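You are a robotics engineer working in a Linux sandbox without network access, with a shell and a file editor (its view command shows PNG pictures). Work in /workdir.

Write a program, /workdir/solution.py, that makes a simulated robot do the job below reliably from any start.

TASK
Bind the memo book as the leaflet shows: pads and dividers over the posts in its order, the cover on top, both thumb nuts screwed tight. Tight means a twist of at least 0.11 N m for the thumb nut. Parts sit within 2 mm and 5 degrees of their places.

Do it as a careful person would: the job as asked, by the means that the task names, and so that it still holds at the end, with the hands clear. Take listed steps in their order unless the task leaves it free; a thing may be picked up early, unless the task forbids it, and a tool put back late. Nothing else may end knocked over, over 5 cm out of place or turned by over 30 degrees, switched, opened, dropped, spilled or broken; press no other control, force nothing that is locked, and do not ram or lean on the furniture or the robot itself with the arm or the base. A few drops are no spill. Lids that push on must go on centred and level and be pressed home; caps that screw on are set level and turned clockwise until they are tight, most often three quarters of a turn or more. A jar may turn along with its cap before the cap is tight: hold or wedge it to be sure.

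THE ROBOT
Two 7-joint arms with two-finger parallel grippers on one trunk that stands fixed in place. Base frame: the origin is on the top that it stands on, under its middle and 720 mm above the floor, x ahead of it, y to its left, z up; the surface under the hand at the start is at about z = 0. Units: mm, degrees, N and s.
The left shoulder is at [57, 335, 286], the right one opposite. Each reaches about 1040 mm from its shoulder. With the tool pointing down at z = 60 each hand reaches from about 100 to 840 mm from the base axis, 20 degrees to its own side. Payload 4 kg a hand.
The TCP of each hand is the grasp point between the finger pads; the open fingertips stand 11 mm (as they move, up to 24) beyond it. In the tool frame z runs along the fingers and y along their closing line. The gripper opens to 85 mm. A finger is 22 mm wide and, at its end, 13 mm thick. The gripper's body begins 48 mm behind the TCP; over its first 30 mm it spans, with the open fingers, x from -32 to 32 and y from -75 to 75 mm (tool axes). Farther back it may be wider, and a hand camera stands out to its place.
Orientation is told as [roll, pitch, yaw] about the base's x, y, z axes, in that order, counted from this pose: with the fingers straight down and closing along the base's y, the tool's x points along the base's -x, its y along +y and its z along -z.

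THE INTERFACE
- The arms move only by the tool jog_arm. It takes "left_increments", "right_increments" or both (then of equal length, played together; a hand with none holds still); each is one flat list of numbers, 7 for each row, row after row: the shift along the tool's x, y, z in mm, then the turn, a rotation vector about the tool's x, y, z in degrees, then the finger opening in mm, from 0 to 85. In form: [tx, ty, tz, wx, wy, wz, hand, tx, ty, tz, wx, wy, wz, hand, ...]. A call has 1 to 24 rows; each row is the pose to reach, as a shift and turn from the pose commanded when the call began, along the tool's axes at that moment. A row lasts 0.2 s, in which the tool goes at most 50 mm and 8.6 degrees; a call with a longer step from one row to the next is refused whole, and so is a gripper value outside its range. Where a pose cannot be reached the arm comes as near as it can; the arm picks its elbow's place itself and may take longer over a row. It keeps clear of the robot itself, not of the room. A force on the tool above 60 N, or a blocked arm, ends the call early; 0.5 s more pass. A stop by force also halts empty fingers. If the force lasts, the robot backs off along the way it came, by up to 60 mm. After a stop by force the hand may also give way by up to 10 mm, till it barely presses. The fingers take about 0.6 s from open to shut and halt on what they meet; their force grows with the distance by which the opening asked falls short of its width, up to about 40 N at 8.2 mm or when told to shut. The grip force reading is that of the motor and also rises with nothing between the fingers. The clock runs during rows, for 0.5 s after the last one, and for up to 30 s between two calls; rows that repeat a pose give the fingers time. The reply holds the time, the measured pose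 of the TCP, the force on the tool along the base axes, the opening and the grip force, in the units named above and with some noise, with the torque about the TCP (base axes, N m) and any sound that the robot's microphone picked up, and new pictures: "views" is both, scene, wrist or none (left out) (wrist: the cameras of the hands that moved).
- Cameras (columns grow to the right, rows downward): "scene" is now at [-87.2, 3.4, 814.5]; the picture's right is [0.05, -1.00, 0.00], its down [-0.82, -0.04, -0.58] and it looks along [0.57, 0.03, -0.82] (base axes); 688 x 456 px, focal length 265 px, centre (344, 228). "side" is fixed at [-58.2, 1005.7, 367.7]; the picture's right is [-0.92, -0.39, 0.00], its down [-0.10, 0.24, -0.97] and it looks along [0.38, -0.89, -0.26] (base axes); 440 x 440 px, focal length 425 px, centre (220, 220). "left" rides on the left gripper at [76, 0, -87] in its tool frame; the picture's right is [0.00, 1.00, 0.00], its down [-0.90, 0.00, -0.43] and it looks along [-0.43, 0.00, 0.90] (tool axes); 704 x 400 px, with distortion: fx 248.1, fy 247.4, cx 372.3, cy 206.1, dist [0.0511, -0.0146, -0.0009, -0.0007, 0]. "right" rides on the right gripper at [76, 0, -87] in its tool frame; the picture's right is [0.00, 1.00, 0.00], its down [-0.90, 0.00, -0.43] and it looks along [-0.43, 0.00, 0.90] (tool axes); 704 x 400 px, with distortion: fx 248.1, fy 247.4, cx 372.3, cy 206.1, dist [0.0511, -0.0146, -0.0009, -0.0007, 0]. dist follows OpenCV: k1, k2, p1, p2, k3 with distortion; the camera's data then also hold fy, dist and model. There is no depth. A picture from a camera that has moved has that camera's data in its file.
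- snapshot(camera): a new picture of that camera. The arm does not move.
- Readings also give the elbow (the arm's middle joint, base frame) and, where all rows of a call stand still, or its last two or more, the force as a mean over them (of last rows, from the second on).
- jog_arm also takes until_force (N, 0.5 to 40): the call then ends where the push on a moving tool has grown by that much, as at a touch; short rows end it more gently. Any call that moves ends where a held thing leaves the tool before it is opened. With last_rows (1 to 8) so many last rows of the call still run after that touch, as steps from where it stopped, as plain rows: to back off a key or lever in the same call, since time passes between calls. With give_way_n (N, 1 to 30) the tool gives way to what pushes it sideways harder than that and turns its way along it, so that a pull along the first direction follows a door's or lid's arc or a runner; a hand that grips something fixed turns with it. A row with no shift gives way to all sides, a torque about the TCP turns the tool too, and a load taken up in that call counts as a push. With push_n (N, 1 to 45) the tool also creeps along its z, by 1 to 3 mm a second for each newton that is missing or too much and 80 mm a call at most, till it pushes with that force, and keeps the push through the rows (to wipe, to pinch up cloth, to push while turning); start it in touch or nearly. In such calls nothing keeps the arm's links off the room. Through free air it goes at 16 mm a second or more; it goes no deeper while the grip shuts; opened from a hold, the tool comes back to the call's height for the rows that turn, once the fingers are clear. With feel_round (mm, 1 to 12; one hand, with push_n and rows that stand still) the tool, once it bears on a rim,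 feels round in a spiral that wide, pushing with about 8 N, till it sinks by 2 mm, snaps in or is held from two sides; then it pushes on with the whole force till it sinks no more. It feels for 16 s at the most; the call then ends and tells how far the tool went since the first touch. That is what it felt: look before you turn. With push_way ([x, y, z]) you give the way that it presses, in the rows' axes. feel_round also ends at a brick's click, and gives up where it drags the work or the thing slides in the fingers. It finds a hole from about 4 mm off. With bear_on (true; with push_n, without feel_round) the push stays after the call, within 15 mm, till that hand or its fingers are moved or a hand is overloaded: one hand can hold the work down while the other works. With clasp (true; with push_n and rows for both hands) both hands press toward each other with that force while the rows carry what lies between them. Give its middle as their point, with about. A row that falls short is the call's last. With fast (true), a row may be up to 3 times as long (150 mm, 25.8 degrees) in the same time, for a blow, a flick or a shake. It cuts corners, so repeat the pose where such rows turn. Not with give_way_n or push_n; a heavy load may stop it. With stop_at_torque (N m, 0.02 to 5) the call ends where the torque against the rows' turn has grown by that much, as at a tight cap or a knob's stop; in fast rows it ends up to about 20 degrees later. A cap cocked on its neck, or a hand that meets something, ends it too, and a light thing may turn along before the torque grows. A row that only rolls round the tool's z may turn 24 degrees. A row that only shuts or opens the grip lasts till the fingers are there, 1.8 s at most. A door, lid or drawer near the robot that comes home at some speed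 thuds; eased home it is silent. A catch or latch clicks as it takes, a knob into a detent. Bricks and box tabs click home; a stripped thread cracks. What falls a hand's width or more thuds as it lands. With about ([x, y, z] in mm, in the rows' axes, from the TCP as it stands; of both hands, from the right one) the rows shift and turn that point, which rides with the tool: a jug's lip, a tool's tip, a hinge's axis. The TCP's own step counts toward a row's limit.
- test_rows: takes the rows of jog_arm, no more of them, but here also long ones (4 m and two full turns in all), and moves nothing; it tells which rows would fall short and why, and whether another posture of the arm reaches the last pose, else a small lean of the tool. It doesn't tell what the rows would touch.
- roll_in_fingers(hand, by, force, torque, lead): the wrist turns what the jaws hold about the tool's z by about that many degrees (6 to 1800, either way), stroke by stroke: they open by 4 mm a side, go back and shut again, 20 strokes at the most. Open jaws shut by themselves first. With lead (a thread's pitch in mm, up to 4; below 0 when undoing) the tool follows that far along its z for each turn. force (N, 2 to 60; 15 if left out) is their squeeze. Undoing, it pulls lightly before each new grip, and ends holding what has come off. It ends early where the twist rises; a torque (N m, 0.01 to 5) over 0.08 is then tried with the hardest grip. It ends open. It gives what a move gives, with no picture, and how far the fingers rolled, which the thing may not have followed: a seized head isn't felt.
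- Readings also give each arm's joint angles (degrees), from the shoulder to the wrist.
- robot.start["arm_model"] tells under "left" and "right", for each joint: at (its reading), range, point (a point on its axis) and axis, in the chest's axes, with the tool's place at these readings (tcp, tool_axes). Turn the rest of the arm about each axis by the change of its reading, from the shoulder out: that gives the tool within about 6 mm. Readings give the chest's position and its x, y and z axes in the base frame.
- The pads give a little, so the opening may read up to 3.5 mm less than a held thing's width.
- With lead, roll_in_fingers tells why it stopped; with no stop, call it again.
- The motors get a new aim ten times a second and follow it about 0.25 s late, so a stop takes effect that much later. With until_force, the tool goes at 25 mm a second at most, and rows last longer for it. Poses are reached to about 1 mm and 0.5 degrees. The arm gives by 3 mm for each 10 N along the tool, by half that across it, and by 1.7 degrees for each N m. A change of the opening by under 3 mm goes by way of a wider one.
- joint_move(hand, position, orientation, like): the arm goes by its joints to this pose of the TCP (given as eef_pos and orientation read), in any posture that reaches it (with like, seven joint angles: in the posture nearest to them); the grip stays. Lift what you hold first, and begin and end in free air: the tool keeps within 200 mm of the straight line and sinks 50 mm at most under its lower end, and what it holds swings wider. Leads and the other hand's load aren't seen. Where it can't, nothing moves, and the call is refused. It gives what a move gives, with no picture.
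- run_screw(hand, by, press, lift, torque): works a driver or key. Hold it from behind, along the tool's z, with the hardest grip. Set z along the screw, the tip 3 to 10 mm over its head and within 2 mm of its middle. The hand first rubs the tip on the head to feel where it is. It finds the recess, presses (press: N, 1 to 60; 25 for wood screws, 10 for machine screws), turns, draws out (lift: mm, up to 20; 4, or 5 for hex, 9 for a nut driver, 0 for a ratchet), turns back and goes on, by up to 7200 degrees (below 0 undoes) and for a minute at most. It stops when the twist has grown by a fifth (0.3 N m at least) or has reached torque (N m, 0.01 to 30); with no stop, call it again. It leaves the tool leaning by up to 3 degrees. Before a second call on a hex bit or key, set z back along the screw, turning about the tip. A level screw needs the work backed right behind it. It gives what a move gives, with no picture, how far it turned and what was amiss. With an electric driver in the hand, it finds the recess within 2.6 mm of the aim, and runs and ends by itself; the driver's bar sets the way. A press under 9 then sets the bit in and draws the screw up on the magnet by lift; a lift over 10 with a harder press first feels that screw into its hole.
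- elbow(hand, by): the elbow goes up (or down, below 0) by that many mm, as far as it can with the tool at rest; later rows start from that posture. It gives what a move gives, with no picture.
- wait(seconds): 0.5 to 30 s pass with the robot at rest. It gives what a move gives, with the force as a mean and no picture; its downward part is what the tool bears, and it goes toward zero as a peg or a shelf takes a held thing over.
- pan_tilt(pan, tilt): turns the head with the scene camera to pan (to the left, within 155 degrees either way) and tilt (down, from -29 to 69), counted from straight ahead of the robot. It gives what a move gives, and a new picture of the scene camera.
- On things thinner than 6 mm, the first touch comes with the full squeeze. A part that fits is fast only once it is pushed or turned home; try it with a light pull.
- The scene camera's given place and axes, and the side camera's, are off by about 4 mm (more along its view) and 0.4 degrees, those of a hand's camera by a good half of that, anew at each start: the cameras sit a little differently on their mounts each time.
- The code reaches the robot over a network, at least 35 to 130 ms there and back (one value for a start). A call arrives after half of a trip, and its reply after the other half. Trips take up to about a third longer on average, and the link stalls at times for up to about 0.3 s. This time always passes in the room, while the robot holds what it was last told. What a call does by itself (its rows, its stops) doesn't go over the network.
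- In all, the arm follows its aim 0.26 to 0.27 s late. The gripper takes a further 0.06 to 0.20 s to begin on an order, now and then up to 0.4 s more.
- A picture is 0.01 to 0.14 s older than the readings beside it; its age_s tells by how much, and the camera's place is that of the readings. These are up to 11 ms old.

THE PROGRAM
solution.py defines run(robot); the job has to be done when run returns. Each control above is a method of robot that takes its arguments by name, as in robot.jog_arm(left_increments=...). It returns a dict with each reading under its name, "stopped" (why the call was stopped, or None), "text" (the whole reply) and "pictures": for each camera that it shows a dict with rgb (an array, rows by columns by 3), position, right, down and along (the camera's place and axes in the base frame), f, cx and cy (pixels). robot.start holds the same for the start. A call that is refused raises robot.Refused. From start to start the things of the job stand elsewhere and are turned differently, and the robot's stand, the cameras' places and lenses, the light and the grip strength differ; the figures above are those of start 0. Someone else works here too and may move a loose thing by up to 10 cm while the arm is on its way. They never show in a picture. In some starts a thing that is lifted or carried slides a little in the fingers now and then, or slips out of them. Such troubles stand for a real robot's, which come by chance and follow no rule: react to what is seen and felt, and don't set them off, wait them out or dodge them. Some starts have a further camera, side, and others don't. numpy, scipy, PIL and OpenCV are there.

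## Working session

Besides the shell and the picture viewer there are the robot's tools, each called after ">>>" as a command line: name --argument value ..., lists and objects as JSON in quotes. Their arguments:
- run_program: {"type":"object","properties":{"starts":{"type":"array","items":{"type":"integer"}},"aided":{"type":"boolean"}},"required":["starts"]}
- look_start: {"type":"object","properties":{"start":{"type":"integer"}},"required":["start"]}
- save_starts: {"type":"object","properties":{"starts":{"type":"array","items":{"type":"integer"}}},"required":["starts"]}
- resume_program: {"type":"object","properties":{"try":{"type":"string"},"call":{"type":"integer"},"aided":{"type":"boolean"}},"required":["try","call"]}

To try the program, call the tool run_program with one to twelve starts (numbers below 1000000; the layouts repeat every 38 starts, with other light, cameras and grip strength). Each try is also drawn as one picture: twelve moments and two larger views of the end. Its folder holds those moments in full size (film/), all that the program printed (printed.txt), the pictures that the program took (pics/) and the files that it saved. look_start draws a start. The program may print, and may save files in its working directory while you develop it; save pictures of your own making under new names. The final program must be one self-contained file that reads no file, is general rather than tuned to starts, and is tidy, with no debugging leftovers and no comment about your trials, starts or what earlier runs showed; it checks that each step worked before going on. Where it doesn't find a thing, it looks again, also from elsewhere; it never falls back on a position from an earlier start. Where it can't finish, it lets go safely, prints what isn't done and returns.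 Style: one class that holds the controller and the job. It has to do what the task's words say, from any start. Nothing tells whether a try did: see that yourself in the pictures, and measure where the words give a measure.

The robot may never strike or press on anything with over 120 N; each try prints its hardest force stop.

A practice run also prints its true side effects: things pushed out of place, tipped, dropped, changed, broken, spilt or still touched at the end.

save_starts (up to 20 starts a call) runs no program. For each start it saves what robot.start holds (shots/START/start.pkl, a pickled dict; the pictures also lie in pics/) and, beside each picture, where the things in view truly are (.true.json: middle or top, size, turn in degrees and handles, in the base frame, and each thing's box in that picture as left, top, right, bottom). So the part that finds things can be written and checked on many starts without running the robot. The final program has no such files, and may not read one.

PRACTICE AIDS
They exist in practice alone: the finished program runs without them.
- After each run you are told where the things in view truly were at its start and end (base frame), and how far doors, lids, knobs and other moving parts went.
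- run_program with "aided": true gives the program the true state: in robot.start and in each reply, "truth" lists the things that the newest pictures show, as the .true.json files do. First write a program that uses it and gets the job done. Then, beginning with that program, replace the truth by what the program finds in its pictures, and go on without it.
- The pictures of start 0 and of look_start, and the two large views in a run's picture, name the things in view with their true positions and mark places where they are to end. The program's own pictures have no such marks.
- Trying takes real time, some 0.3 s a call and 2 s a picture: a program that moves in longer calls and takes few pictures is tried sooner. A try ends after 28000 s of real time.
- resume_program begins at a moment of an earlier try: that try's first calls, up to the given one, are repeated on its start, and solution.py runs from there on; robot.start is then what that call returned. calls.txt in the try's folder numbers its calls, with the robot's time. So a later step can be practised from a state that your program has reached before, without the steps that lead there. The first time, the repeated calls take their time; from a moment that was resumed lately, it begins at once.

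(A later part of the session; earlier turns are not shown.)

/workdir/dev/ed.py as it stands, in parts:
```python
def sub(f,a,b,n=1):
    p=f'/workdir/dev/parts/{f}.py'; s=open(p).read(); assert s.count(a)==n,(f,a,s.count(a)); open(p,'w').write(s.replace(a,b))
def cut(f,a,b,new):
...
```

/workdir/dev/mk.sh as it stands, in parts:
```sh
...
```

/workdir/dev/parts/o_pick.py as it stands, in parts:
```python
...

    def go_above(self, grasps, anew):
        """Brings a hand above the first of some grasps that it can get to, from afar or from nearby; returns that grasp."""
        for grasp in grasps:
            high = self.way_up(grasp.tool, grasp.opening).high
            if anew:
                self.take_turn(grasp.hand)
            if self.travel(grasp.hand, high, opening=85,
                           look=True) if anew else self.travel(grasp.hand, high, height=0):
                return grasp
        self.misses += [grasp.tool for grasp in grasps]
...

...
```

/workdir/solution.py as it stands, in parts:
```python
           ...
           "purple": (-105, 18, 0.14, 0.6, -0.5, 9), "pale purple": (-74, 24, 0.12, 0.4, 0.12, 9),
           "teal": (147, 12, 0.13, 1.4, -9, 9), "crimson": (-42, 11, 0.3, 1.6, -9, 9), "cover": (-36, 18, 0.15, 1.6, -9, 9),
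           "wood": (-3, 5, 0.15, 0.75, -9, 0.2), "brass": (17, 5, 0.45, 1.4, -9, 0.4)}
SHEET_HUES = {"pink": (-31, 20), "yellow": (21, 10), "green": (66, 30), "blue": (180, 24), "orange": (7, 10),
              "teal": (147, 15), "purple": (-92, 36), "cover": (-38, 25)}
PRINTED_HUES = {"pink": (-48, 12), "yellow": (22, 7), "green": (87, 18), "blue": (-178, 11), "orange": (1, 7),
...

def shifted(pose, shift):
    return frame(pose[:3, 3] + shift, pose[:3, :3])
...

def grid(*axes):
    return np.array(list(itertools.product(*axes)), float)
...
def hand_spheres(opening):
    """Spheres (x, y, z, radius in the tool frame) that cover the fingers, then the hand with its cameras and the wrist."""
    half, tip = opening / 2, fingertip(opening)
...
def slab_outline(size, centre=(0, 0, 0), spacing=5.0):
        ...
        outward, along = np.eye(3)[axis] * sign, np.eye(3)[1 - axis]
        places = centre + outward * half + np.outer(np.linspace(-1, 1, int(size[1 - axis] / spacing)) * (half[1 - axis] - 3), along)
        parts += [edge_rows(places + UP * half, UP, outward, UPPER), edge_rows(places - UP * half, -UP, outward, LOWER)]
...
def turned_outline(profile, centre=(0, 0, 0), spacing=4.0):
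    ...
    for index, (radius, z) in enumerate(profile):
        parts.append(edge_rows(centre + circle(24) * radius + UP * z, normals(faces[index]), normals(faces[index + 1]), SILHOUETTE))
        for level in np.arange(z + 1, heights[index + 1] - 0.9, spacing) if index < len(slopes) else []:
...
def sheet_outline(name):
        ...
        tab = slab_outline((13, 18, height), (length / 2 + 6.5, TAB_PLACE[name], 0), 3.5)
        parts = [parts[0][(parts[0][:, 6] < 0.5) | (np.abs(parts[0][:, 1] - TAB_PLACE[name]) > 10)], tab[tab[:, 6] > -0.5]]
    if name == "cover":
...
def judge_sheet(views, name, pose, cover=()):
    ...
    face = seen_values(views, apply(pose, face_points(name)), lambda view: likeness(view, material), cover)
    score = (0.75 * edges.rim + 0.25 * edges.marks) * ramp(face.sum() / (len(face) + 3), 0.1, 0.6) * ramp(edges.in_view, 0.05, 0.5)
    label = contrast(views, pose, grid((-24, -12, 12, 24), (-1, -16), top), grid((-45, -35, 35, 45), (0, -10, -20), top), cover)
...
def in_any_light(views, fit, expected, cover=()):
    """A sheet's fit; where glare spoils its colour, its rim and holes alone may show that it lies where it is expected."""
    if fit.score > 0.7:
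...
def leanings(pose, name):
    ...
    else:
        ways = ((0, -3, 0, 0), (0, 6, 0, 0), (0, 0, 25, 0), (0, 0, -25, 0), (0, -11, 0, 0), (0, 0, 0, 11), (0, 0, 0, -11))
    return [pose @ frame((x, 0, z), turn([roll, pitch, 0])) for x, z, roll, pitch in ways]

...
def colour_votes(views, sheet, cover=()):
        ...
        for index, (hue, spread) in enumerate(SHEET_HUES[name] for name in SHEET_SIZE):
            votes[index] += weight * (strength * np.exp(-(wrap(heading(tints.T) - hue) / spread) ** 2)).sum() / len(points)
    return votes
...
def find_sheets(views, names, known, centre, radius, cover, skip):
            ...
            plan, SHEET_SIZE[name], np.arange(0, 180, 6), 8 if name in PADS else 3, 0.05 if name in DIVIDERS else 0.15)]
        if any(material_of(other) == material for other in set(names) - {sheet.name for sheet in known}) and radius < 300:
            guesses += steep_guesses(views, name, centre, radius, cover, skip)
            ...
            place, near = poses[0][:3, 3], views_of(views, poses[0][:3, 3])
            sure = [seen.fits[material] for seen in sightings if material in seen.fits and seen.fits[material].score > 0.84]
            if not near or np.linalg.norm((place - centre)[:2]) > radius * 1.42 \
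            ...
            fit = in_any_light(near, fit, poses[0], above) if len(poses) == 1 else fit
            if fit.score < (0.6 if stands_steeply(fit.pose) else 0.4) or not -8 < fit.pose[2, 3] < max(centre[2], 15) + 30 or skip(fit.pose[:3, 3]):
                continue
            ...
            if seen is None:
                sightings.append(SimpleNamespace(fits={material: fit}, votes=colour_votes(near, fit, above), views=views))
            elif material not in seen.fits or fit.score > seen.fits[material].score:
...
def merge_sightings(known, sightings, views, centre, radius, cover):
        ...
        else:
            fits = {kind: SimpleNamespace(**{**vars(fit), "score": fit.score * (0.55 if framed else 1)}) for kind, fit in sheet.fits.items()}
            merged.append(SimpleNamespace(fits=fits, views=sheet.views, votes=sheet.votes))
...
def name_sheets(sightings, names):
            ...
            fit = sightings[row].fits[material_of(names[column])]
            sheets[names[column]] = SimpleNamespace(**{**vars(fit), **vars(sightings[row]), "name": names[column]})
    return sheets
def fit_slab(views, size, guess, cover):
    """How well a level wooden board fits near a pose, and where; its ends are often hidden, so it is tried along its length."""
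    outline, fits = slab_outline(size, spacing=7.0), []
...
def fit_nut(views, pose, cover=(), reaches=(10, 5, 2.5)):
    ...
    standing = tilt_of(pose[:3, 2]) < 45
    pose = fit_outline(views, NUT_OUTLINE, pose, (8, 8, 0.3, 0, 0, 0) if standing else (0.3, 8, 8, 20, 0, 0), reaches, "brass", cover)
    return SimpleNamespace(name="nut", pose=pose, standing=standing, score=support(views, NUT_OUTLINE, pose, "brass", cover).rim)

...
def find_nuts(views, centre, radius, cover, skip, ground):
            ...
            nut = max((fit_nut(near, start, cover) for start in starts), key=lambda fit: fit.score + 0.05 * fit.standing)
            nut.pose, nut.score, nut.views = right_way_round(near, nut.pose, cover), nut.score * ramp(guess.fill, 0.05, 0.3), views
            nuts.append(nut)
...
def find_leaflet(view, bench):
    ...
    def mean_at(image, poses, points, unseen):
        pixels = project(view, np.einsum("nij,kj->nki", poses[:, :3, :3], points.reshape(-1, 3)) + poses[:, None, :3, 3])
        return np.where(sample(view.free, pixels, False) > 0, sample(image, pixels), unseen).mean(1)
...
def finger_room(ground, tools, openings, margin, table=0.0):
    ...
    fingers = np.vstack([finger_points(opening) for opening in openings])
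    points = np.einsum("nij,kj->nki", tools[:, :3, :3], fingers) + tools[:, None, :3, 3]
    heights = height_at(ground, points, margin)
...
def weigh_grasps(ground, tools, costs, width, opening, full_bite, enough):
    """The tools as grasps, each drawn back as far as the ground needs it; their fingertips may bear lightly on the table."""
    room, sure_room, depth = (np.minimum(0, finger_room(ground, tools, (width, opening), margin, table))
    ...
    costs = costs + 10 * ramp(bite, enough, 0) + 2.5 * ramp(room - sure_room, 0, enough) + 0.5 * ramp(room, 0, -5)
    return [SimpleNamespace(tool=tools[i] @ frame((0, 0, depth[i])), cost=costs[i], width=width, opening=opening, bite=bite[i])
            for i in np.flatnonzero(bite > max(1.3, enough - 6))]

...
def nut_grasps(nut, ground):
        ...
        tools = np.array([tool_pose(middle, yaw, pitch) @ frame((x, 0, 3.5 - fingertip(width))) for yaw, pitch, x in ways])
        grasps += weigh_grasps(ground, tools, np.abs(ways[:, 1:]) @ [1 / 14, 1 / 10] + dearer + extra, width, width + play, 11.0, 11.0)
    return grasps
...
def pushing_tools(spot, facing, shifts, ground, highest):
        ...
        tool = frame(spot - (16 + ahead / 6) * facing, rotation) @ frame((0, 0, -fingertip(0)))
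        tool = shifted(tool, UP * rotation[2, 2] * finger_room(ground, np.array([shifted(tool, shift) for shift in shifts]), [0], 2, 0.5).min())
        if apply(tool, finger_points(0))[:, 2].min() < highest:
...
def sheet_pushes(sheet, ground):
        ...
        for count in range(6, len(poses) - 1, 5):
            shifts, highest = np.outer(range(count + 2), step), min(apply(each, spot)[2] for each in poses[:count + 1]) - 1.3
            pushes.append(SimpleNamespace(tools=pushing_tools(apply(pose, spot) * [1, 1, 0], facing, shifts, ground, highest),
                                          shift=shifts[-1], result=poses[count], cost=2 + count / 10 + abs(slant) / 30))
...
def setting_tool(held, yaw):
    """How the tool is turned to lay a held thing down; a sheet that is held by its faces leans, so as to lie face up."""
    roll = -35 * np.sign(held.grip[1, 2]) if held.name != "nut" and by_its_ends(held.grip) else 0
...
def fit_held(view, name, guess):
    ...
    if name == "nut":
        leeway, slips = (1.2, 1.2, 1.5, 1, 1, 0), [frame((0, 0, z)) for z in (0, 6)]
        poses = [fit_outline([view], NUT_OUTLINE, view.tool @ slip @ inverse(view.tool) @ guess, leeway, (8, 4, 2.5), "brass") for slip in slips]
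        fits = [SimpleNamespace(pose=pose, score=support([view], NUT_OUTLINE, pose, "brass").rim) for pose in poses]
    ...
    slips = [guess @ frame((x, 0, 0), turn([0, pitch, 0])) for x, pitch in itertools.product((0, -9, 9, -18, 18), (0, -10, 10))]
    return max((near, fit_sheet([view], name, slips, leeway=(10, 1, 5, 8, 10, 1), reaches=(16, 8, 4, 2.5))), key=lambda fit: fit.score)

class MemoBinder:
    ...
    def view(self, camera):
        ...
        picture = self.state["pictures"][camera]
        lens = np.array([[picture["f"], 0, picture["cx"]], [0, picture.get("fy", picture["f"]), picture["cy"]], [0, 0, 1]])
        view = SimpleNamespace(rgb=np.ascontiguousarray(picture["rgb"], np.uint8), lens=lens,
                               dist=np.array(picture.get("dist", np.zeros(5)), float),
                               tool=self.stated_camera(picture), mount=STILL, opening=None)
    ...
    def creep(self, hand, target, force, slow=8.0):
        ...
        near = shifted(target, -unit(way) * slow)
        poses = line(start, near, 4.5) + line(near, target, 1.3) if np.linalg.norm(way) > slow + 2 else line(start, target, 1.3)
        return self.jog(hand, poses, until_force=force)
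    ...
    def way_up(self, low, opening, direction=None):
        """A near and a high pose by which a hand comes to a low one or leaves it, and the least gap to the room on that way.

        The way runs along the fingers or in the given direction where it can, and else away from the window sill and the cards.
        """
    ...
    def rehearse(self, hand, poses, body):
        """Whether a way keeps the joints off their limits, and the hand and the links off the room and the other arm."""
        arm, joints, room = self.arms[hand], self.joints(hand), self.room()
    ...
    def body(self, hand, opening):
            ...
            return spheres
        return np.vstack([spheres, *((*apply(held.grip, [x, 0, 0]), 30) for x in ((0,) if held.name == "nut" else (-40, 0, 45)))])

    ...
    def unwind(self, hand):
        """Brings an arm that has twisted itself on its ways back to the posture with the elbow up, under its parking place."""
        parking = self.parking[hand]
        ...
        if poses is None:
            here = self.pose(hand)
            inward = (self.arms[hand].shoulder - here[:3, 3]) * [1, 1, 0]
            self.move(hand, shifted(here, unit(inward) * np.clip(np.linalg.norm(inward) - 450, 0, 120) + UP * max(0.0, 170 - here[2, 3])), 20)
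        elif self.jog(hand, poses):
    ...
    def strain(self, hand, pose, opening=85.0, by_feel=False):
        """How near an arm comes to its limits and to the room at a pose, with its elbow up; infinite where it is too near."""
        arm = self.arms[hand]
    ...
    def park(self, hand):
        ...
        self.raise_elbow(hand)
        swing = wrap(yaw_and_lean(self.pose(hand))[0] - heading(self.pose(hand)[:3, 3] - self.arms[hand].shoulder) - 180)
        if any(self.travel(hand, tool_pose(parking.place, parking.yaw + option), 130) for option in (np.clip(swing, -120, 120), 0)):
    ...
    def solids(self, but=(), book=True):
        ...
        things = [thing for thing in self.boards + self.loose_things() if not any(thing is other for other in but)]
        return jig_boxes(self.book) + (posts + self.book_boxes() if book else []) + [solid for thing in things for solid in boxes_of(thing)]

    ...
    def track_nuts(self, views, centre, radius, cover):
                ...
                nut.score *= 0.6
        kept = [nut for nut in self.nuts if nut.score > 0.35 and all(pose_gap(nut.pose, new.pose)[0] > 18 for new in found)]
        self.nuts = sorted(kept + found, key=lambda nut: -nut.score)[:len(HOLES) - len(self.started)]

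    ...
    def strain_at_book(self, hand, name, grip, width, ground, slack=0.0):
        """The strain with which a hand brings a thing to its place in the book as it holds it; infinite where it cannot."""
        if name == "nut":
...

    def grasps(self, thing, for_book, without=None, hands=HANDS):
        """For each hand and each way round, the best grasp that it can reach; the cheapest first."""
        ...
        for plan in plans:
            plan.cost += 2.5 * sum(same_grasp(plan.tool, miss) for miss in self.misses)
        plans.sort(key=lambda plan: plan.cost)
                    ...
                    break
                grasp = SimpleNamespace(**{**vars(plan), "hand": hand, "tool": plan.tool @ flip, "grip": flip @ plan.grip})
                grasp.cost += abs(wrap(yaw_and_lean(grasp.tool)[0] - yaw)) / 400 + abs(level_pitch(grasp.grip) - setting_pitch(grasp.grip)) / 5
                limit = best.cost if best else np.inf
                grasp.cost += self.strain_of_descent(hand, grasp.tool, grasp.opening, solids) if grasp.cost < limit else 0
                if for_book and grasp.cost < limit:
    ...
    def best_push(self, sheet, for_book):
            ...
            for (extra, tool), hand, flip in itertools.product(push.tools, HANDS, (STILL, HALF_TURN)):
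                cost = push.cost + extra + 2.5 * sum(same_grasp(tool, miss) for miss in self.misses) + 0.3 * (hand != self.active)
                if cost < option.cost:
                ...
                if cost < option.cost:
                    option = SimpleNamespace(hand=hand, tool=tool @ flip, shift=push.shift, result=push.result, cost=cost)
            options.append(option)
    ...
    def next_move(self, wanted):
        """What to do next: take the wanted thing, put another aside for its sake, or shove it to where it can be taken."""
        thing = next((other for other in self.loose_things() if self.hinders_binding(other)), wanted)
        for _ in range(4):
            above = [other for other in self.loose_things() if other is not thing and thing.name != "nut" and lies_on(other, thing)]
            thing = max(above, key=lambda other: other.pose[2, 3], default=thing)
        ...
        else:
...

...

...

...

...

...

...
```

```bash
cd /workdir; cat > /tmp/e2.py <<'E'
exec(open('/workdir/dev/ed.py').read())
import re
def rs(f,a,b):
    """replace, ignoring how white space and line continuations run"""
    p=f'/workdir/dev/parts/{f}.py'; s=open(p).read()
    pat=r'(?:\s|\\\n)*'.join(map(re.escape,a.split()))
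    m=list(re.finditer(pat,s)); assert len(m)==1,(f,a,len(m))
    open(p,'w').write(s[:m[0].start()]+b+s[m[0].end():])
# docstrings
rs('b_geom','Spheres (x, y, z, radius in the tool frame) that cover the fingers, then the hand with its cameras and the wrist.','Spheres (x, y, z, radius in the tool frame) that cover the fingers, then the hand, its cameras and the wrist.')
rs('e_find',"A sheet's fit; where glare spoils its colour, its rim and holes alone may show that it lies where it is expected.","A sheet's fit; where glare spoils its colour, its rim and holes alone may show that it lies as expected.")
rs('e_find',"How well a level wooden board fits near a pose, and where; its ends are often hidden, so it is tried along its length.","How well a level wooden board fits near a pose, and where; as its ends are often hidden, it is slid along.")
rs('g_grasp',"The tools as grasps, each drawn back as far as the ground needs it; their fingertips may bear lightly on the table.","The tools as grasps, each drawn back as far as the ground needs it; fingertips may bear lightly on the table.")
rs('g_grasp',"How the tool is turned to lay a held thing down; a sheet that is held by its faces leans, so as to lie face up.","How the tool is turned to lay a held thing down; a sheet held by its faces leans, so as to lie face up.")
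rs('m_motion',"A near and a high pose by which a hand comes to a low one or leaves it, and the least gap to the room on that way.","A near and a high pose by which a hand comes to a low one or leaves it, and its least gap to the room.")
rs('m_motion',"The way runs along the fingers or in the given direction where it can, and else away from the window sill and the cards.","The way runs along the fingers or in the given direction where it can, else away from the sill and the cards.")
rs('m_motion',"Whether a way keeps the joints off their limits, and the hand and the links off the room and the other arm.","Whether a way keeps the joints off their limits, and the arm off the room and the other arm.")
rs('m_motion',"Brings an arm that has twisted itself on its ways back to the posture with the elbow up, under its parking place.","Brings an arm that has twisted itself back to the posture with the elbow up, under its parking place.")
rs('m_motion',"How near an arm comes to its limits and to the room at a pose, with its elbow up; infinite where it is too near.","How near an arm comes to its limits and to the room at a pose, elbow up; infinite where it is too near.")
rs('o_pick',"The strain with which a hand brings a thing to its place in the book as it holds it; infinite where it cannot.","The strain with which a hand brings a thing, as it holds it, to the book; infinite where it cannot.")
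rs('o_pick',"What to do next: take the wanted thing, put another aside for its sake, or shove it to where it can be taken.","What to do next: take the wanted thing, put another aside for it, or shove it to where it can be taken.")
rs('o_pick',"Checks in a last picture that a thing lies where it did, and refines its pose; a steep sheet is seen edge on.","Checks in a last picture that a thing lies where it did, and refines its pose; a steep one shows no face.")
rs('o_pick',"Brings a hand above the first of some grasps that it can get to, from afar or from nearby; returns that grasp.","Brings a hand, from afar or from nearby, above the first of some grasps that it can get to; returns that.")
rs('o_pick',"Yields tool poses that set the held thing on a bare part of the table, first those from which it is easily bound.","Yields tool poses that set the held thing on the bare table, first those from which it is easily bound.")
rs('p_job',"Checks that a sheet lies flat on the stack with both posts through it, and presses it home if it hangs high.","Checks that a sheet lies flat on the stack with both posts through it; presses it home if it hangs high.")
rs('p_job',"Stands the held nut on the cover to learn how deep it sits in the fingers; a picture only tells its direction.","Stands the held nut on the cover to learn how deep it sits in the fingers, which a picture hardly tells.")
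# head
cut('a_head','           "teal": (147, 12,','SHEET_HUES','''           "teal": (147, 12, 0.13, 1.4, -9, 9),
           "crimson": (-42, 11, 0.3, 1.6, -9, 9), "cover": (-36, 18, 0.15, 1.6, -9, 9),
           "wood": (-3, 5, 0.15, 0.75, -9, 0.2), "brass": (17, 5, 0.45, 1.4, -9, 0.4)}
''')
# fit
rs('d_fit','places = centre + outward * half + np.outer(np.linspace(-1, 1, int(size[1 - axis] / spacing)) * (half[1 - axis] - 3), along)',
'''steps = np.linspace(-1, 1, int(size[1 - axis] / spacing)) * (half[1 - axis] - 3)
        places = centre + outward * half + np.outer(steps, along)''')
rs('d_fit','parts.append(edge_rows(centre + circle(24) * radius + UP * z, normals(faces[index]), normals(faces[index + 1]), SILHOUETTE))',
'''ring = centre + circle(24) * radius + UP * z
        parts.append(edge_rows(ring, normals(faces[index]), normals(faces[index + 1]), SILHOUETTE))''')
rs('d_fit','parts = [parts[0][(parts[0][:, 6] < 0.5) | (np.abs(parts[0][:, 1] - TAB_PLACE[name]) > 10)], tab[tab[:, 6] > -0.5]]',
'''at_tab = (parts[0][:, 6] > 0.5) & (np.abs(parts[0][:, 1] - TAB_PLACE[name]) <= 10)
        parts = [parts[0][~at_tab], tab[tab[:, 6] > -0.5]]''')
rs('d_fit','weights *= np.choose(kind.astype(int)[:, None], [ fitting, *np.maximum(fitting, [0.35 * (1 - outside), 1 + 0 * inside, 0.5 * (1 - outside)])])',
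'''least = [np.zeros_like(inside), 0.35 * (1 - outside), np.ones_like(inside), 0.5 * (1 - outside)]
        weights *= np.maximum(fitting, np.choose(kind.astype(int)[:, None], least))''')
rs('d_fit','''jacobian = np.vstack([np.hstack([slopes_of(edges, pose @ NUDGES), slopes_of(edges, [pose] * 6, list(camera_pose(edges.view) @ NUDGES))]) for edges in found])
 step = settle(found, jacobian, np.r_[leeway, 2, 2, 4, 0.2, 0.2, 0.2], np.r_[step_between(start, pose), step_between(stated, mount)])''',
'''by_pose = [slopes_of(edges, pose @ NUDGES) for edges in found]
        by_mount = [slopes_of(edges, [pose] * 6, list(camera_pose(edges.view) @ NUDGES)) for edges in found]
        step = settle(found, np.hstack([np.vstack(by_pose), np.vstack(by_mount)]),
                      np.r_[leeway, 2, 2, 4, 0.2, 0.2, 0.2],
                      np.r_[step_between(start, pose), step_between(stated, mount)])''')
# find
rs('e_find','score = (0.75 * edges.rim + 0.25 * edges.marks) * ramp(face.sum() / (len(face) + 3), 0.1, 0.6) * ramp(edges.in_view, 0.05, 0.5)',
'''coloured = ramp(face.sum() / (len(face) + 3), 0.1, 0.6)
    score = (0.75 * edges.rim + 0.25 * edges.marks) * coloured * ramp(edges.in_view, 0.05, 0.5)''')
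rs('e_find','ways = ((0, -3, 0, 0), (0, 6, 0, 0), (0, 0, 25, 0), (0, 0, -25, 0), (0, -11, 0, 0), (0, 0, 0, 11), (0, 0, 0, -11))',
'''ways = ((0, -3, 0, 0), (0, 6, 0, 0), (0, 0, 25, 0), (0, 0, -25, 0),
                (0, -11, 0, 0), (0, 0, 0, 11), (0, 0, 0, -11))''')
rs('e_find','votes[index] += weight * (strength * np.exp(-(wrap(heading(tints.T) - hue) / spread) ** 2)).sum() / len(points)',
'''nearness = np.exp(-(wrap(heading(tints.T) - hue) / spread) ** 2)
            votes[index] += weight * (strength * nearness).sum() / len(points)''')
rs('e_find','''return any(same_place(fit.pose, pose) and (kind == material or {material, kind} in ({"pad", "orange"}, {"pad", "cover"})) for kind, fit in sighting.fits.items())''',
'''alike = ({material}, {"pad", "orange"}, {"pad", "cover"})
    return any(same_place(fit.pose, pose) and {material, kind} in alike for kind, fit in sighting.fits.items())''')
rs('e_find','''if any(material_of(other) == material for other in set(names) - {sheet.name for sheet in known}) and radius < 300:''',
'''if radius < 300 and any(material_of(other) == material for other in missing):''')
rs('e_find','''sightings = [] for name in {material_of(name): name''','''sightings, missing = [], set(names) - {sheet.name for sheet in known}
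    for name in {material_of(name): name''')
rs('e_find','''sure = [seen.fits[material] for seen in sightings if material in seen.fits and seen.fits[material].score > 0.84]''',
'''sure = [fit for seen in sightings for kind, fit in seen.fits.items()
                    if kind == material and fit.score > 0.84]''')
rs('e_find','''if fit.score < (0.6 if stands_steeply(fit.pose) else 0.4) or not -8 < fit.pose[2, 3] < max(centre[2], 15) + 30 or skip(fit.pose[:3, 3]):''',
'''if fit.score < (0.6 if stands_steeply(fit.pose) else 0.4) or skip(fit.pose[:3, 3]) \\
                    or not -8 < fit.pose[2, 3] < max(centre[2], 15) + 30:''')
rs('e_find','''sightings.append(SimpleNamespace(fits={material: fit}, votes=colour_votes(near, fit, above), views=views))''',
'''votes = colour_votes(near, fit, above)
                sightings.append(SimpleNamespace(fits={material: fit}, votes=votes, views=views))''')
rs('e_find','''pose = fit_outline(views, NUT_OUTLINE, pose, (8, 8, 0.3, 0, 0, 0) if standing else (0.3, 8, 8, 20, 0, 0), reaches, "brass", cover)
return SimpleNamespace(name="nut", pose=pose, standing=standing, score=support(views, NUT_OUTLINE, pose, "brass", cover).rim)''',
'''leeway = (8, 8, 0.3, 0, 0, 0) if standing else (0.3, 8, 8, 20, 0, 0)
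    pose = fit_outline(views, NUT_OUTLINE, pose, leeway, reaches, "brass", cover)
    score = support(views, NUT_OUTLINE, pose, "brass", cover).rim
    return SimpleNamespace(name="nut", pose=pose, standing=standing, score=score)''')
rs('e_find','''nut.pose, nut.score, nut.views = right_way_round(near, nut.pose, cover), nut.score * ramp(guess.fill, 0.05, 0.3), views''',
'''nut.pose, nut.views = right_way_round(near, nut.pose, cover), views
            nut.score *= ramp(guess.fill, 0.05, 0.3)''')
rs('e_find','''parts = [((x * 63, 0, -2), (4, 68, 12)) for x in (-1, 1)] + [((x * 46.5, y * 32, -2), (37, 4, 12)) for x in (-1, 1) for y in (-1, 1)] + [((0, 0, -5.5), (130, 68, 5)), ((0, 0, -4), (172, 22, 8))]''',
'''parts = [*(((x * 63, 0, -2), (4, 68, 12)) for x in (-1, 1)),
             *(((x * 46.5, y * 32, -2), (37, 4, 12)) for x in (-1, 1) for y in (-1, 1)),
             ((0, 0, -5.5), (130, 68, 5)), ((0, 0, -4), (172, 22, 8))]''')
rs('f_leaflet','''pixels = project(view, np.einsum("nij,kj->nki", poses[:, :3, :3], points.reshape(-1, 3)) + poses[:, None, :3, 3])''','''pixels = project(view, apply_each(poses, points.reshape(-1, 3)))''')
rs('g_grasp','''points = np.einsum("nij,kj->nki", tools[:, :3, :3], fingers) + tools[:, None, :3, 3]''','''points = apply_each(tools, fingers)''')
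sub('b_geom','''def shifted(pose''','''def apply_each(poses, points):
    return np.einsum("nij,kj->nki", poses[:, :3, :3], points) + poses[:, None, :3, 3]


def shifted(pose''')
# grasp
rs('g_grasp','''for roll, pitch in itertools.product(sorted( {0, -2.5, 2.5, -5, 5, *np.round(upright_roll * np.array([0.25, 0.5, 0.75, 1]))}), range(-30, 31, 10)):''',
'''rolls = sorted({0, -2.5, 2.5, -5, 5, *np.round(upright_roll * np.array([0.25, 0.5, 0.75, 1]))})
    for roll, pitch in itertools.product(rolls, range(-30, 31, 10)):''')
rs('g_grasp','''return [SimpleNamespace(tool=tools[i] @ frame((0, 0, depth[i])), cost=costs[i], width=width, opening=opening, bite=bite[i]) for i in''',
'''return [SimpleNamespace(tool=tools[i] @ frame((0, 0, depth[i])), cost=costs[i], width=width, opening=opening,
                            bite=bite[i]) for i in''')
rs('g_grasp','''tools = np.array([sheet.pose @ frame((x, upper * width / 2, 0), turn([90 * upper, 0, 0])) @ frame((0, 0, 15 - fingertip(height))) for x in offsets])''',
'''over_edge = frame(rotation=turn([90 * upper, 0, 0])) @ frame((0, 0, 15 - fingertip(height)))
    tools = np.array([sheet.pose @ frame((x, upper * width / 2, 0)) @ over_edge for x in offsets])''')
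rs('g_grasp','''grasps += weigh_grasps(ground, tools, np.abs(ways[:, 1:]) @ [1 / 14, 1 / 10] + dearer + extra, width, width + play, 11.0, 11.0)''',
'''costs = np.abs(ways[:, 1:]) @ [1 / 14, 1 / 10] + dearer + extra
        grasps += weigh_grasps(ground, tools, costs, width, width + play, 11.0, 11.0)''')
rs('g_grasp','''tool = shifted(tool, UP * rotation[2, 2] * finger_room(ground, np.array([shifted(tool, shift) for shift in shifts]), [0], 2, 0.5).min())''',
'''room = finger_room(ground, np.array([shifted(tool, shift) for shift in shifts]), [0], 2, 0.5).min()
        tool = shifted(tool, UP * rotation[2, 2] * room)''')
rs('g_grasp','''shifts, highest = np.outer(range(count + 2), step), min(apply(each, spot)[2] for each in poses[:count + 1]) - 1.3
pushes.append( SimpleNamespace(tools=pushing_tools(apply(pose, spot) * [1, 1, 0], facing, shifts, ground, highest), shift=shifts[-1], result=poses[count], cost=2 + count / 10 + abs(slant) / 30))''',
'''shifts = np.outer(range(count + 2), step)
            highest = min(apply(each, spot)[2] for each in poses[:count + 1]) - 1.3
            tools = pushing_tools(apply(pose, spot) * [1, 1, 0], facing, shifts, ground, highest)
            cost = 2 + count / 10 + abs(slant) / 30
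            pushes.append(SimpleNamespace(tools=tools, shift=shifts[-1], result=poses[count], cost=cost))''')
rs('g_grasp','''leeway, slips = (1.2, 1.2, 1.5, 1, 1, 0), [frame((0, 0, z)) for z in (0, 6)]
poses = [fit_outline([view], NUT_OUTLINE, view.tool @ slip @ inverse(view.tool) @ guess, leeway, (8, 4, 2.5), "brass") for slip in slips]''',
'''leeway, slips = (1.2, 1.2, 1.5, 1, 1, 0), [shifted(guess, z * view.tool[:3, 2]) for z in (0, 6)]
        poses = [fit_outline([view], NUT_OUTLINE, slip, leeway, (8, 4, 2.5), "brass") for slip in slips]''')
rs('g_grasp','''return max((near, fit_sheet([view], name, slips, leeway=(10, 1, 5, 8, 10, 1), reaches=(16, 8, 4, 2.5))), key=lambda fit: fit.score)''',
'''slid = fit_sheet([view], name, slips, leeway=(10, 1, 5, 8, 10, 1), reaches=(16, 8, 4, 2.5))
    return max(near, slid, key=lambda fit: fit.score)''')
# motion
rs('m_motion','''lens = np.array([[picture["f"], 0, picture["cx"]], [0, picture.get("fy", picture["f"]), picture["cy"]], [0, 0, 1]])''',
'''lens = np.array([[picture["f"], 0, picture["cx"]],
                         [0, picture.get("fy", picture["f"]), picture["cy"]],
                         [0, 0, 1]])''')
rs('m_motion','''poses = line(start, near, 4.5) + line(near, target, 1.3) if np.linalg.norm(way) > slow + 2 else line(start, target, 1.3)''',
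'''far = np.linalg.norm(way) > slow + 2
        poses = line(start, near, 4.5) + line(near, target, 1.3) if far else line(start, target, 1.3)''')
rs('m_motion','''return [mast, box(self.bench @ frame((550, 0, 400)), (200, 3000, 1600)), box(self.bench @ frame((0, -720, 400)), (3000, 200, 1600)), self.sill(), *self.cards()]''',
'''walls = [box(self.bench @ frame((550, 0, 400)), (200, 3000, 1600)),
                 box(self.bench @ frame((0, -720, 400)), (3000, 200, 1600))]
        return [mast, *walls, self.sill(), *self.cards()]''')
rs('m_motion','''return [*self.tall_things(), *beads, box(frame((0, 0, 25)), (86, 86, 50)), box(frame((0, 0, 85)), (144, 60, 60)), *[box(frame((*arm.shoulder[:2], 160)), (90, 90, 320)) for arm in self.arms.values()]]''',
'''stand = [box(frame((0, 0, 25)), (86, 86, 50)), box(frame((0, 0, 85)), (144, 60, 60))]
        columns = [box(frame((*arm.shoulder[:2], 160)), (90, 90, 320)) for arm in self.arms.values()]
        return [*self.tall_things(), *beads, *stand, *columns]''')
rs('m_motion','''at_first, at_worst = (min(clearance([STILL], np.vstack([each[:LINK_SPHERES] for each in part]), self.tall_things()), sphere_gap(np.vstack(part), other) - 5) for part in (spheres[:1], spheres))
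return at_worst > min(5.0, at_first - 1)''',
'''
        def gap(postures):
            links = np.vstack([each[:LINK_SPHERES] for each in postures])
            return min(clearance([STILL], links, self.tall_things()), sphere_gap(np.vstack(postures), other) - 5)

        return gap(spheres) > min(5.0, gap(spheres[:1]) - 1)''')
rs('m_motion','''for spin in spins: poses = (line(start, first) if first[2, 3] > start[2, 3] else []) + self.crossing(hand, first, last, spin, via) + (line(last, goal) if last[2, 3] > goal[2, 3] else [])''',
'''up = line(start, first) if first[2, 3] > start[2, 3] else []
            down = line(last, goal) if last[2, 3] > goal[2, 3] else []
            for spin in spins:
                poses = up + self.crossing(hand, first, last, spin, via) + down''')
rs('m_motion','''return np.vstack([spheres, *((*apply(held.grip, [x, 0, 0]), 30) for x in ((0,) if held.name == "nut" else (-40, 0, 45)))])''',
'''along = (0,) if held.name == "nut" else (-40, 0, 45)
        return np.vstack([spheres, *((*apply(held.grip, [x, 0, 0]), 30) for x in along)])''')
rs('m_motion','''self.move(hand, shifted(here, unit(inward) * np.clip(np.linalg.norm(inward) - 450, 0, 120) + UP * max(0.0, 170 - here[2, 3])), 20)''',
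'''inward = unit(inward) * np.clip(np.linalg.norm(inward) - 450, 0, 120)
            self.move(hand, shifted(here, inward + UP * max(0.0, 170 - here[2, 3])), 20)''')
rs('m_motion','''swing = wrap(yaw_and_lean(self.pose(hand))[0] - heading(self.pose(hand)[:3, 3] - self.arms[hand].shoulder) - 180)''',
'''here = self.pose(hand)
        swing = wrap(yaw_and_lean(here)[0] - heading(here[:3, 3] - self.arms[hand].shoulder) - 180)''')
# world
rs('n_world','''return jig_boxes(self.book) + (posts + self.book_boxes() if book else []) + [solid for thing in things for solid in boxes_of(thing)]''',
'''loose = [solid for thing in things for solid in boxes_of(thing)]
        return jig_boxes(self.book) + (posts + self.book_boxes() if book else []) + loose''')
rs('n_world','''kept = [nut for nut in self.nuts if nut.score > 0.35 and all(pose_gap(nut.pose, new.pose)[0] > 18 for new in found)]''',
'''kept = [nut for nut in self.nuts
                if nut.score > 0.35 and all(pose_gap(nut.pose, new.pose)[0] > 18 for new in found)]''')
# pick
rs('o_pick','''if not within_reach(self.arms[hand], low) or abs(inverse(grip)[0, 3]) > 40 + 4 * slack or tilt_of(low[:3, 2]) > 24 + 2 * slack or self.seat_for''',
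'''awkward = abs(inverse(grip)[0, 3]) > 40 + 4 * slack or tilt_of(low[:3, 2]) > 24 + 2 * slack
        if awkward or not within_reach(self.arms[hand], low) \\
                or self.seat_for''')
rs('o_pick','''grasp = SimpleNamespace(**{**vars(plan), "hand": hand, "tool": plan.tool @ flip, "grip": flip @ plan.grip})
grasp.cost += abs(wrap(yaw_and_lean(grasp.tool)[0] - yaw)) / 400 + abs(level_pitch(grasp.grip) - setting_pitch(grasp.grip)) / 5''',
'''grasp = altered(plan, hand=hand, tool=plan.tool @ flip, grip=flip @ plan.grip)
                grasp.cost += abs(wrap(yaw_and_lean(grasp.tool)[0] - yaw)) / 400
                grasp.cost += abs(level_pitch(grasp.grip) - setting_pitch(grasp.grip)) / 5''')
rs('o_pick','''grasp.cost += self.strain_of_descent(hand, grasp.tool, grasp.opening, solids) if grasp.cost < limit else 0''',
'''if grasp.cost < limit:
                    grasp.cost += self.strain_of_descent(hand, grasp.tool, grasp.opening, solids)''')
rs('o_pick','''plan.cost += 2.5 * sum(same_grasp(plan.tool, miss) for miss in self.misses)''','''plan.cost += self.cost_of_misses(plan.tool)''')
rs('o_pick','''cost = push.cost + extra + 2.5 * sum(same_grasp(tool, miss) for miss in self.misses) + 0.3 * (hand != self.active)''',
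'''cost = push.cost + extra + self.cost_of_misses(tool) + 0.3 * (hand != self.active)''')
sub('o_pick','''    def grasps(self''','''    def cost_of_misses(self, tool):
        """Grasps and shoves that have gone wrong count against others like them."""
        return 2.5 * sum(same_grasp(tool, miss) for miss in self.misses)

    def grasps(self''')
rs('o_pick','''option = SimpleNamespace(hand=hand, tool=tool @ flip, shift=push.shift, result=push.result, cost=cost)''','''option = altered(push, hand=hand, tool=tool @ flip, cost=cost)''')
rs('o_pick','''above = [other for other in self.loose_things() if other is not thing and thing.name != "nut" and lies_on(other, thing)]''',
'''above = [other for other in self.loose_things()
                     if other is not thing and thing.name != "nut" and lies_on(other, thing)]''')
rs('o_pick','''move = SimpleNamespace(thing=thing, for_book=thing is wanted, grasps=self.grasps(thing, thing is wanted), push=None)''',
'''for_book = thing is wanted
        move = SimpleNamespace(thing=thing, for_book=for_book, grasps=self.grasps(thing, for_book), push=None)''')
sub('o_pick','self.grasps(thing, thing is wanted, without=other)','self.grasps(thing, for_book, without=other)')
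sub('o_pick','self.best_push(thing, thing is wanted)','self.best_push(thing, for_book)')
rs('o_pick','''move, cost = SimpleNamespace(thing=other, for_book=False, grasps=aside, push=None), max(aside[0].cost, then[0].cost)''',
'''move = SimpleNamespace(thing=other, for_book=False, grasps=aside, push=None)
                    cost = max(aside[0].cost, then[0].cost)''')
rs('o_pick','''if move.thing.views is self.close_views and (move.thing.score > 0.7 and (move.grasps or move.push) or again > 1):''',
'''settled = move.thing.score > 0.7 and (move.grasps or move.push)
            if move.thing.views is self.close_views and (settled or again > 1):''')
rs('o_pick','''refined = right_way_round([view, *thing.views], fit_nut([view, *thing.views], fresh.pose, cover, (2.5,)).pose, cover)''',
'''refined = right_way_round(views, fit_nut(views, fresh.pose, cover, (2.5,)).pose, cover)''')
rs('o_pick','''refined = fit_outline([view, *thing.views], SHEET_OUTLINES[thing.name], fresh.pose, (3, 3, 4, 4, 4, 3), (4, 2.5), material_of''',
'''refined = fit_outline(views, SHEET_OUTLINES[thing.name], fresh.pose, (3, 3, 4, 4, 4, 3), (4, 2.5),
                                  material_of''')
rs('o_pick','''cover = self.cards() + self.book_boxes() if thing.name != "nut" and stands_steeply(thing.pose): return True''',
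'''if thing.name != "nut" and stands_steeply(thing.pose):
            return True
        views, cover = [view, *thing.views], self.cards() + self.book_boxes()''')
cut('o_pick','''    def shove(self''','''    def go_above''','''    def shove(self, sheet, push):
        """Slides a sheet along with the shut fingertips."""
        hand = push.hand
        self.take_turn(hand)
        self.misses.append(push.tool)
        if self.travel(hand, self.way_up(push.tool, 0).high, opening=85, look=True) \\
                and self.still_there(sheet, self.view(hand)):
            if self.reach_down(hand, push.tool, 0, short=4):
                self.creep(hand, shifted(self.pose(hand), push.shift), 6, 0)
                self.move(hand, shifted(self.pose(hand), -3 * unit(push.shift)))
                sheet.pose = push.result
            self.withdraw(hand)

''')
cut('o_pick','''    def go_above''','''        self.misses += [grasp.tool''','''    def go_above(self, grasps, anew):
        """Brings a hand, from afar or from nearby, above the first of some grasps that it can get to; returns that."""
        options = {"opening": 85, "look": True} if anew else {"height": 0}
        for grasp in grasps:
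            if anew:
                self.take_turn(grasp.hand)
            if self.travel(grasp.hand, self.way_up(grasp.tool, grasp.opening).high, **options):
                return grasp
''')
rs('o_pick','''plans = [plan for plan in grasps_of(thing, height_map([], np.zeros(3))) if plan.opening > plan.width + 12 and plan.cost < 2.4 and abs(plan.tool[0, 3]) < 10 and abs(plan.tool[2, 1]) < 0.01]''',
'''plans = [plan for plan in grasps_of(thing, height_map([], np.zeros(3)))
                 if plan.opening > plan.width + 12 and plan.cost < 2.4
                 and abs(plan.tool[0, 3]) < 10 and abs(plan.tool[2, 1]) < 0.01]''')
rs('o_pick','''grips = [(plan.cost + self.strain_at_book(hand, name, flip @ plan.grip, plan.width, at_book), hand, plan.tool @ flip) for plan''',
'''grips = [(plan.cost + self.strain_at_book(hand, name, flip @ plan.grip, plan.width, at_book),
                  hand, plan.tool @ flip)
                 for plan''')
rs('o_pick','''options += [(np.linalg.norm(spot - here[:3, 3]) + 0.5 * np.linalg.norm(spot - self.bench[:3, 3]) + abs(turned), turned, tuple(spot)) for spot in spots[free]]''',
'''options += [(cost + abs(turned), turned, tuple(spot)) for cost, spot in zip(costs[free], spots[free])]''')
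rs('o_pick','''for turned in range(-180, 180, 30): free =''','''costs = np.linalg.norm(spots - here[:3, 3], axis=1) + 0.5 * np.linalg.norm(spots - self.bench[:3, 3], axis=1)
        for turned in range(-180, 180, 30):
            free =''')
rs('o_pick','''if max(self.strain(held.hand, tool, held.width + 11), self.strain(held.hand, shifted(tool, UP * 60), held.width)) < 2.5 and ( allowed is None or any(cost + self.strain(hand, lying @ grip) < allowed for cost, hand, grip in grips if cost < allowed)):''',
'''if self.strain(held.hand, tool, held.width + 11) >= 2.5 \\
                        or self.strain(held.hand, shifted(tool, UP * 60), held.width) >= 2.5:
                    continue
                if allowed is None or any(cost + self.strain(hand, lying @ grip) < allowed
                                          for cost, hand, grip in grips if cost < allowed):''')
rs('o_pick','''SimpleNamespace(**{**vars(held.thing), "views": None, "standing": True})''','''altered(held.thing, views=None, standing=True)''')
rs('e_find','''fits = {kind: SimpleNamespace(**{**vars(fit), "score": fit.score * (0.55 if framed else 1)}) for kind, fit in sheet.fits.items()}''',
'''fits = {kind: altered(fit, score=fit.score * (0.55 if framed else 1)) for kind, fit in sheet.fits.items()}''')
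rs('e_find','''SimpleNamespace(**{**vars(fit), **vars(sightings[row]), "name": names[column]})''','''altered(fit, name=names[column], **vars(sightings[row]))''')
sub('b_geom','''def grid(*axes):''','''def altered(record, **changes):
    """A copy of a record with some fields changed."""
    return SimpleNamespace(**{**vars(record), **changes})


def grid(*axes):''')
# job
rs('p_job','''return self.strain_at_book(held.hand, held.name, held.grip, held.width, self.ground_at_book(), slack=1.5) < np.inf''',
'''strain = self.strain_at_book(held.hand, held.name, held.grip, held.width, self.ground_at_book(), slack=1.5)
        return strain < np.inf''')
rs('p_job','''return self.over_book(self.last_places[held.name], 200, 140) and self.lies_bound(held.hand, held.name, slipped=True)''',
'''fell_on_book = self.over_book(self.last_places[held.name], 200, 140)
        return fell_on_book and self.lies_bound(held.hand, held.name, slipped=True)''')
rs('p_job','''tool = tool_pose(place + UP * (expected + 11 * abs(np.sin(np.radians(pitch)))), yaw + turned, pitch) @ frame((0, 0, -fingertip(0)))''',
'''tip = place + UP * (expected + 11 * abs(np.sin(np.radians(pitch))))
            tool = tool_pose(tip, yaw + turned, pitch) @ frame((0, 0, -fingertip(0)))''')
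rs('p_job','''for view in self.looks_at_book(hand): fit = fit_sheet([view], name, [shifted(home, UP * z) for z in (0, 6, 14)], (), (2, 2, 5, 4, 4, 2), (9, 5, 2.5, 2.5))''',
'''guesses = [shifted(home, UP * z) for z in (0, 6, 14)]
        for view in self.looks_at_book(hand):
            fit = fit_sheet([view], name, guesses, (), (2, 2, 5, 4, 4, 2), (9, 5, 2.5, 2.5))''')
rs('p_job','''seen = self.feel_height(hand, (0, HOLES[0, 1] - 4), top, 10) < top + 2 and self.seen_on_posts(hand, name, slipped)''',
'''pressed_home = self.feel_height(hand, (0, HOLES[0, 1] - 4), top, 10) < top + 2
            seen = pressed_home and self.seen_on_posts(hand, name, slipped)''')
rs('p_job','''return shifted(tool, apply(self.book, [*spot, bottom - BOOK_FACE + NUT_HEIGHT / 2]) - (tool @ self.held.grip)[:3, 3])''',
'''middle = apply(self.book, [*spot, bottom - BOOK_FACE + NUT_HEIGHT / 2])
        return shifted(tool, middle - (tool @ self.held.grip)[:3, 3])''')
rs('p_job','''took = any(self.align(hand, tool_pose(tool[:3, 3], yaw_and_lean(self.pose(hand))[0])) and self.roll(hand, 720) for _ in range(6))''',
'''took = any(self.align(hand, tool_pose(tool[:3, 3], yaw_and_lean(self.pose(hand))[0]))
                               and self.roll(hand, 720) for _ in range(6))''')
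rs('p_job','''left = [title(name) for name in SHEET_SIZE if name not in self.bound] + ["thumb nut"] * (len(HOLES) - len(self.tight))''',
'''left = [title(name) for name in SHEET_SIZE if name not in self.bound]
        left += [title("nut")] * (len(HOLES) - len(self.tight))''')
E
python /tmp/e2.py && python dev/wrap.py; sed -i 's/[ \t]*$//' dev/parts/*.py; dev/mk.sh final; awk 'length>120' solution.py; cat > dev/lint.py <<'E'
import ast,builtins,collections,re
src=open('/workdir/solution.py').read(); t=ast.parse(src)
words=collections.Counter(re.findall(r'[A-Za-z_]\w*',src))
for n in ast.walk(t):
    if isinstance(n,(ast.FunctionDef,ast.ClassDef)) and words[n.name]<2: print('unused def',n.name)
    if isinstance(n,ast.alias) and words[(n.asname or n.name)]<2: print('unused import',n.name)
top={n.id for s in t.body if isinstance(s,ast.Assign) for n in ast.walk(s) if isinstance(n,ast.Name) and isinstance(n.ctx,ast.Store)}
print('unused consts',[n for n in top if words[n]<2])
glob=top|{s.name for s in t.body if isinstance(s,(ast.FunctionDef,ast.ClassDef))}|{(a.asname or a.name) for s in t.body if isinstance(s,(ast.Import,ast.ImportFrom)) for a in s.names}|set(dir(builtins))
fs=[s for s in t.body if isinstance(s,ast.FunctionDef)]+[f for s in t.body if isinstance(s,ast.ClassDef) for f in s.body if isinstance(f,ast.FunctionDef)]
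for f in fs:
    st={n.id for n in ast.walk(f) if isinstance(n,ast.Name) and isinstance(n.ctx,ast.Store)}|{n.arg for n in ast.walk(f) if isinstance(n,ast.arg)}|{n.name for n in ast.walk(f) if isinstance(n,(ast.FunctionDef,ast.ExceptHandler)) and n is not f}
    ld={n.id for n in ast.walk(f) if isinstance(n,ast.Name) and isinstance(n.ctx,ast.Load)}
    if st-ld-{'_','self'}: print('unused local',f.name,st-ld)
    if ld-st-glob: print('UNDEFINED',f.name,ld-st-glob)
    if (st&glob)-set(dir(builtins)): print('shadows',f.name,(st&glob))
E
python dev/lint.py
```

```text
2324 solution.py
unused import least_squares
unused def __init__
unused consts []
shadows step_pose {'step'}
shadows line {'step'}
shadows colour_match {'name'}
shadows likeness {'name'}
shadows sheet_outline {'name'}
shadows find_edges {'step'}
shadows settle {'step'}
shadows fit_mount {'step'}
shadows face_points {'name'}
shadows material_of {'name'}
shadows judge_sheet {'name', 'step'}
shadows fit_sheet {'name'}
shadows leanings {'name'}
shadows steep_guesses {'name'}
shadows colour_votes {'name'}
shadows find_sheets {'name'}
shadows name_sheets {'name'}
shadows read_steps {'name'}
shadows title {'name'}
shadows width_of {'name'}
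shadows underside_of {'name'}
shadows dropped {'name'}
shadows sheet_grasps {'name'}
shadows slide {'name', 'step'}
shadows sheet_pushes {'step'}
shadows overhang {'name'}
shadows fit_held {'name'}
shadows rows {'step'}
shadows move {'step'}
unused local robot_agrees {None}
shadows stack_top {'name'}
shadows on_posts {'name'}
shadows book_boxes {'name'}
shadows take_in {'name'}
shadows track_boards {'name'}
shadows search {'name'}
shadows wanted {'name'}
shadows seat_for {'name'}
shadows strain_at_book {'name'}
shadows prepare_move {'name'}
shadows plain_grips {'name'}
shadows seen_on_posts {'name'}
shadows lies_bound {'name'}
shadows bring {'name'}
shadows bind_book {'name'}
shadows run {'name'}
```

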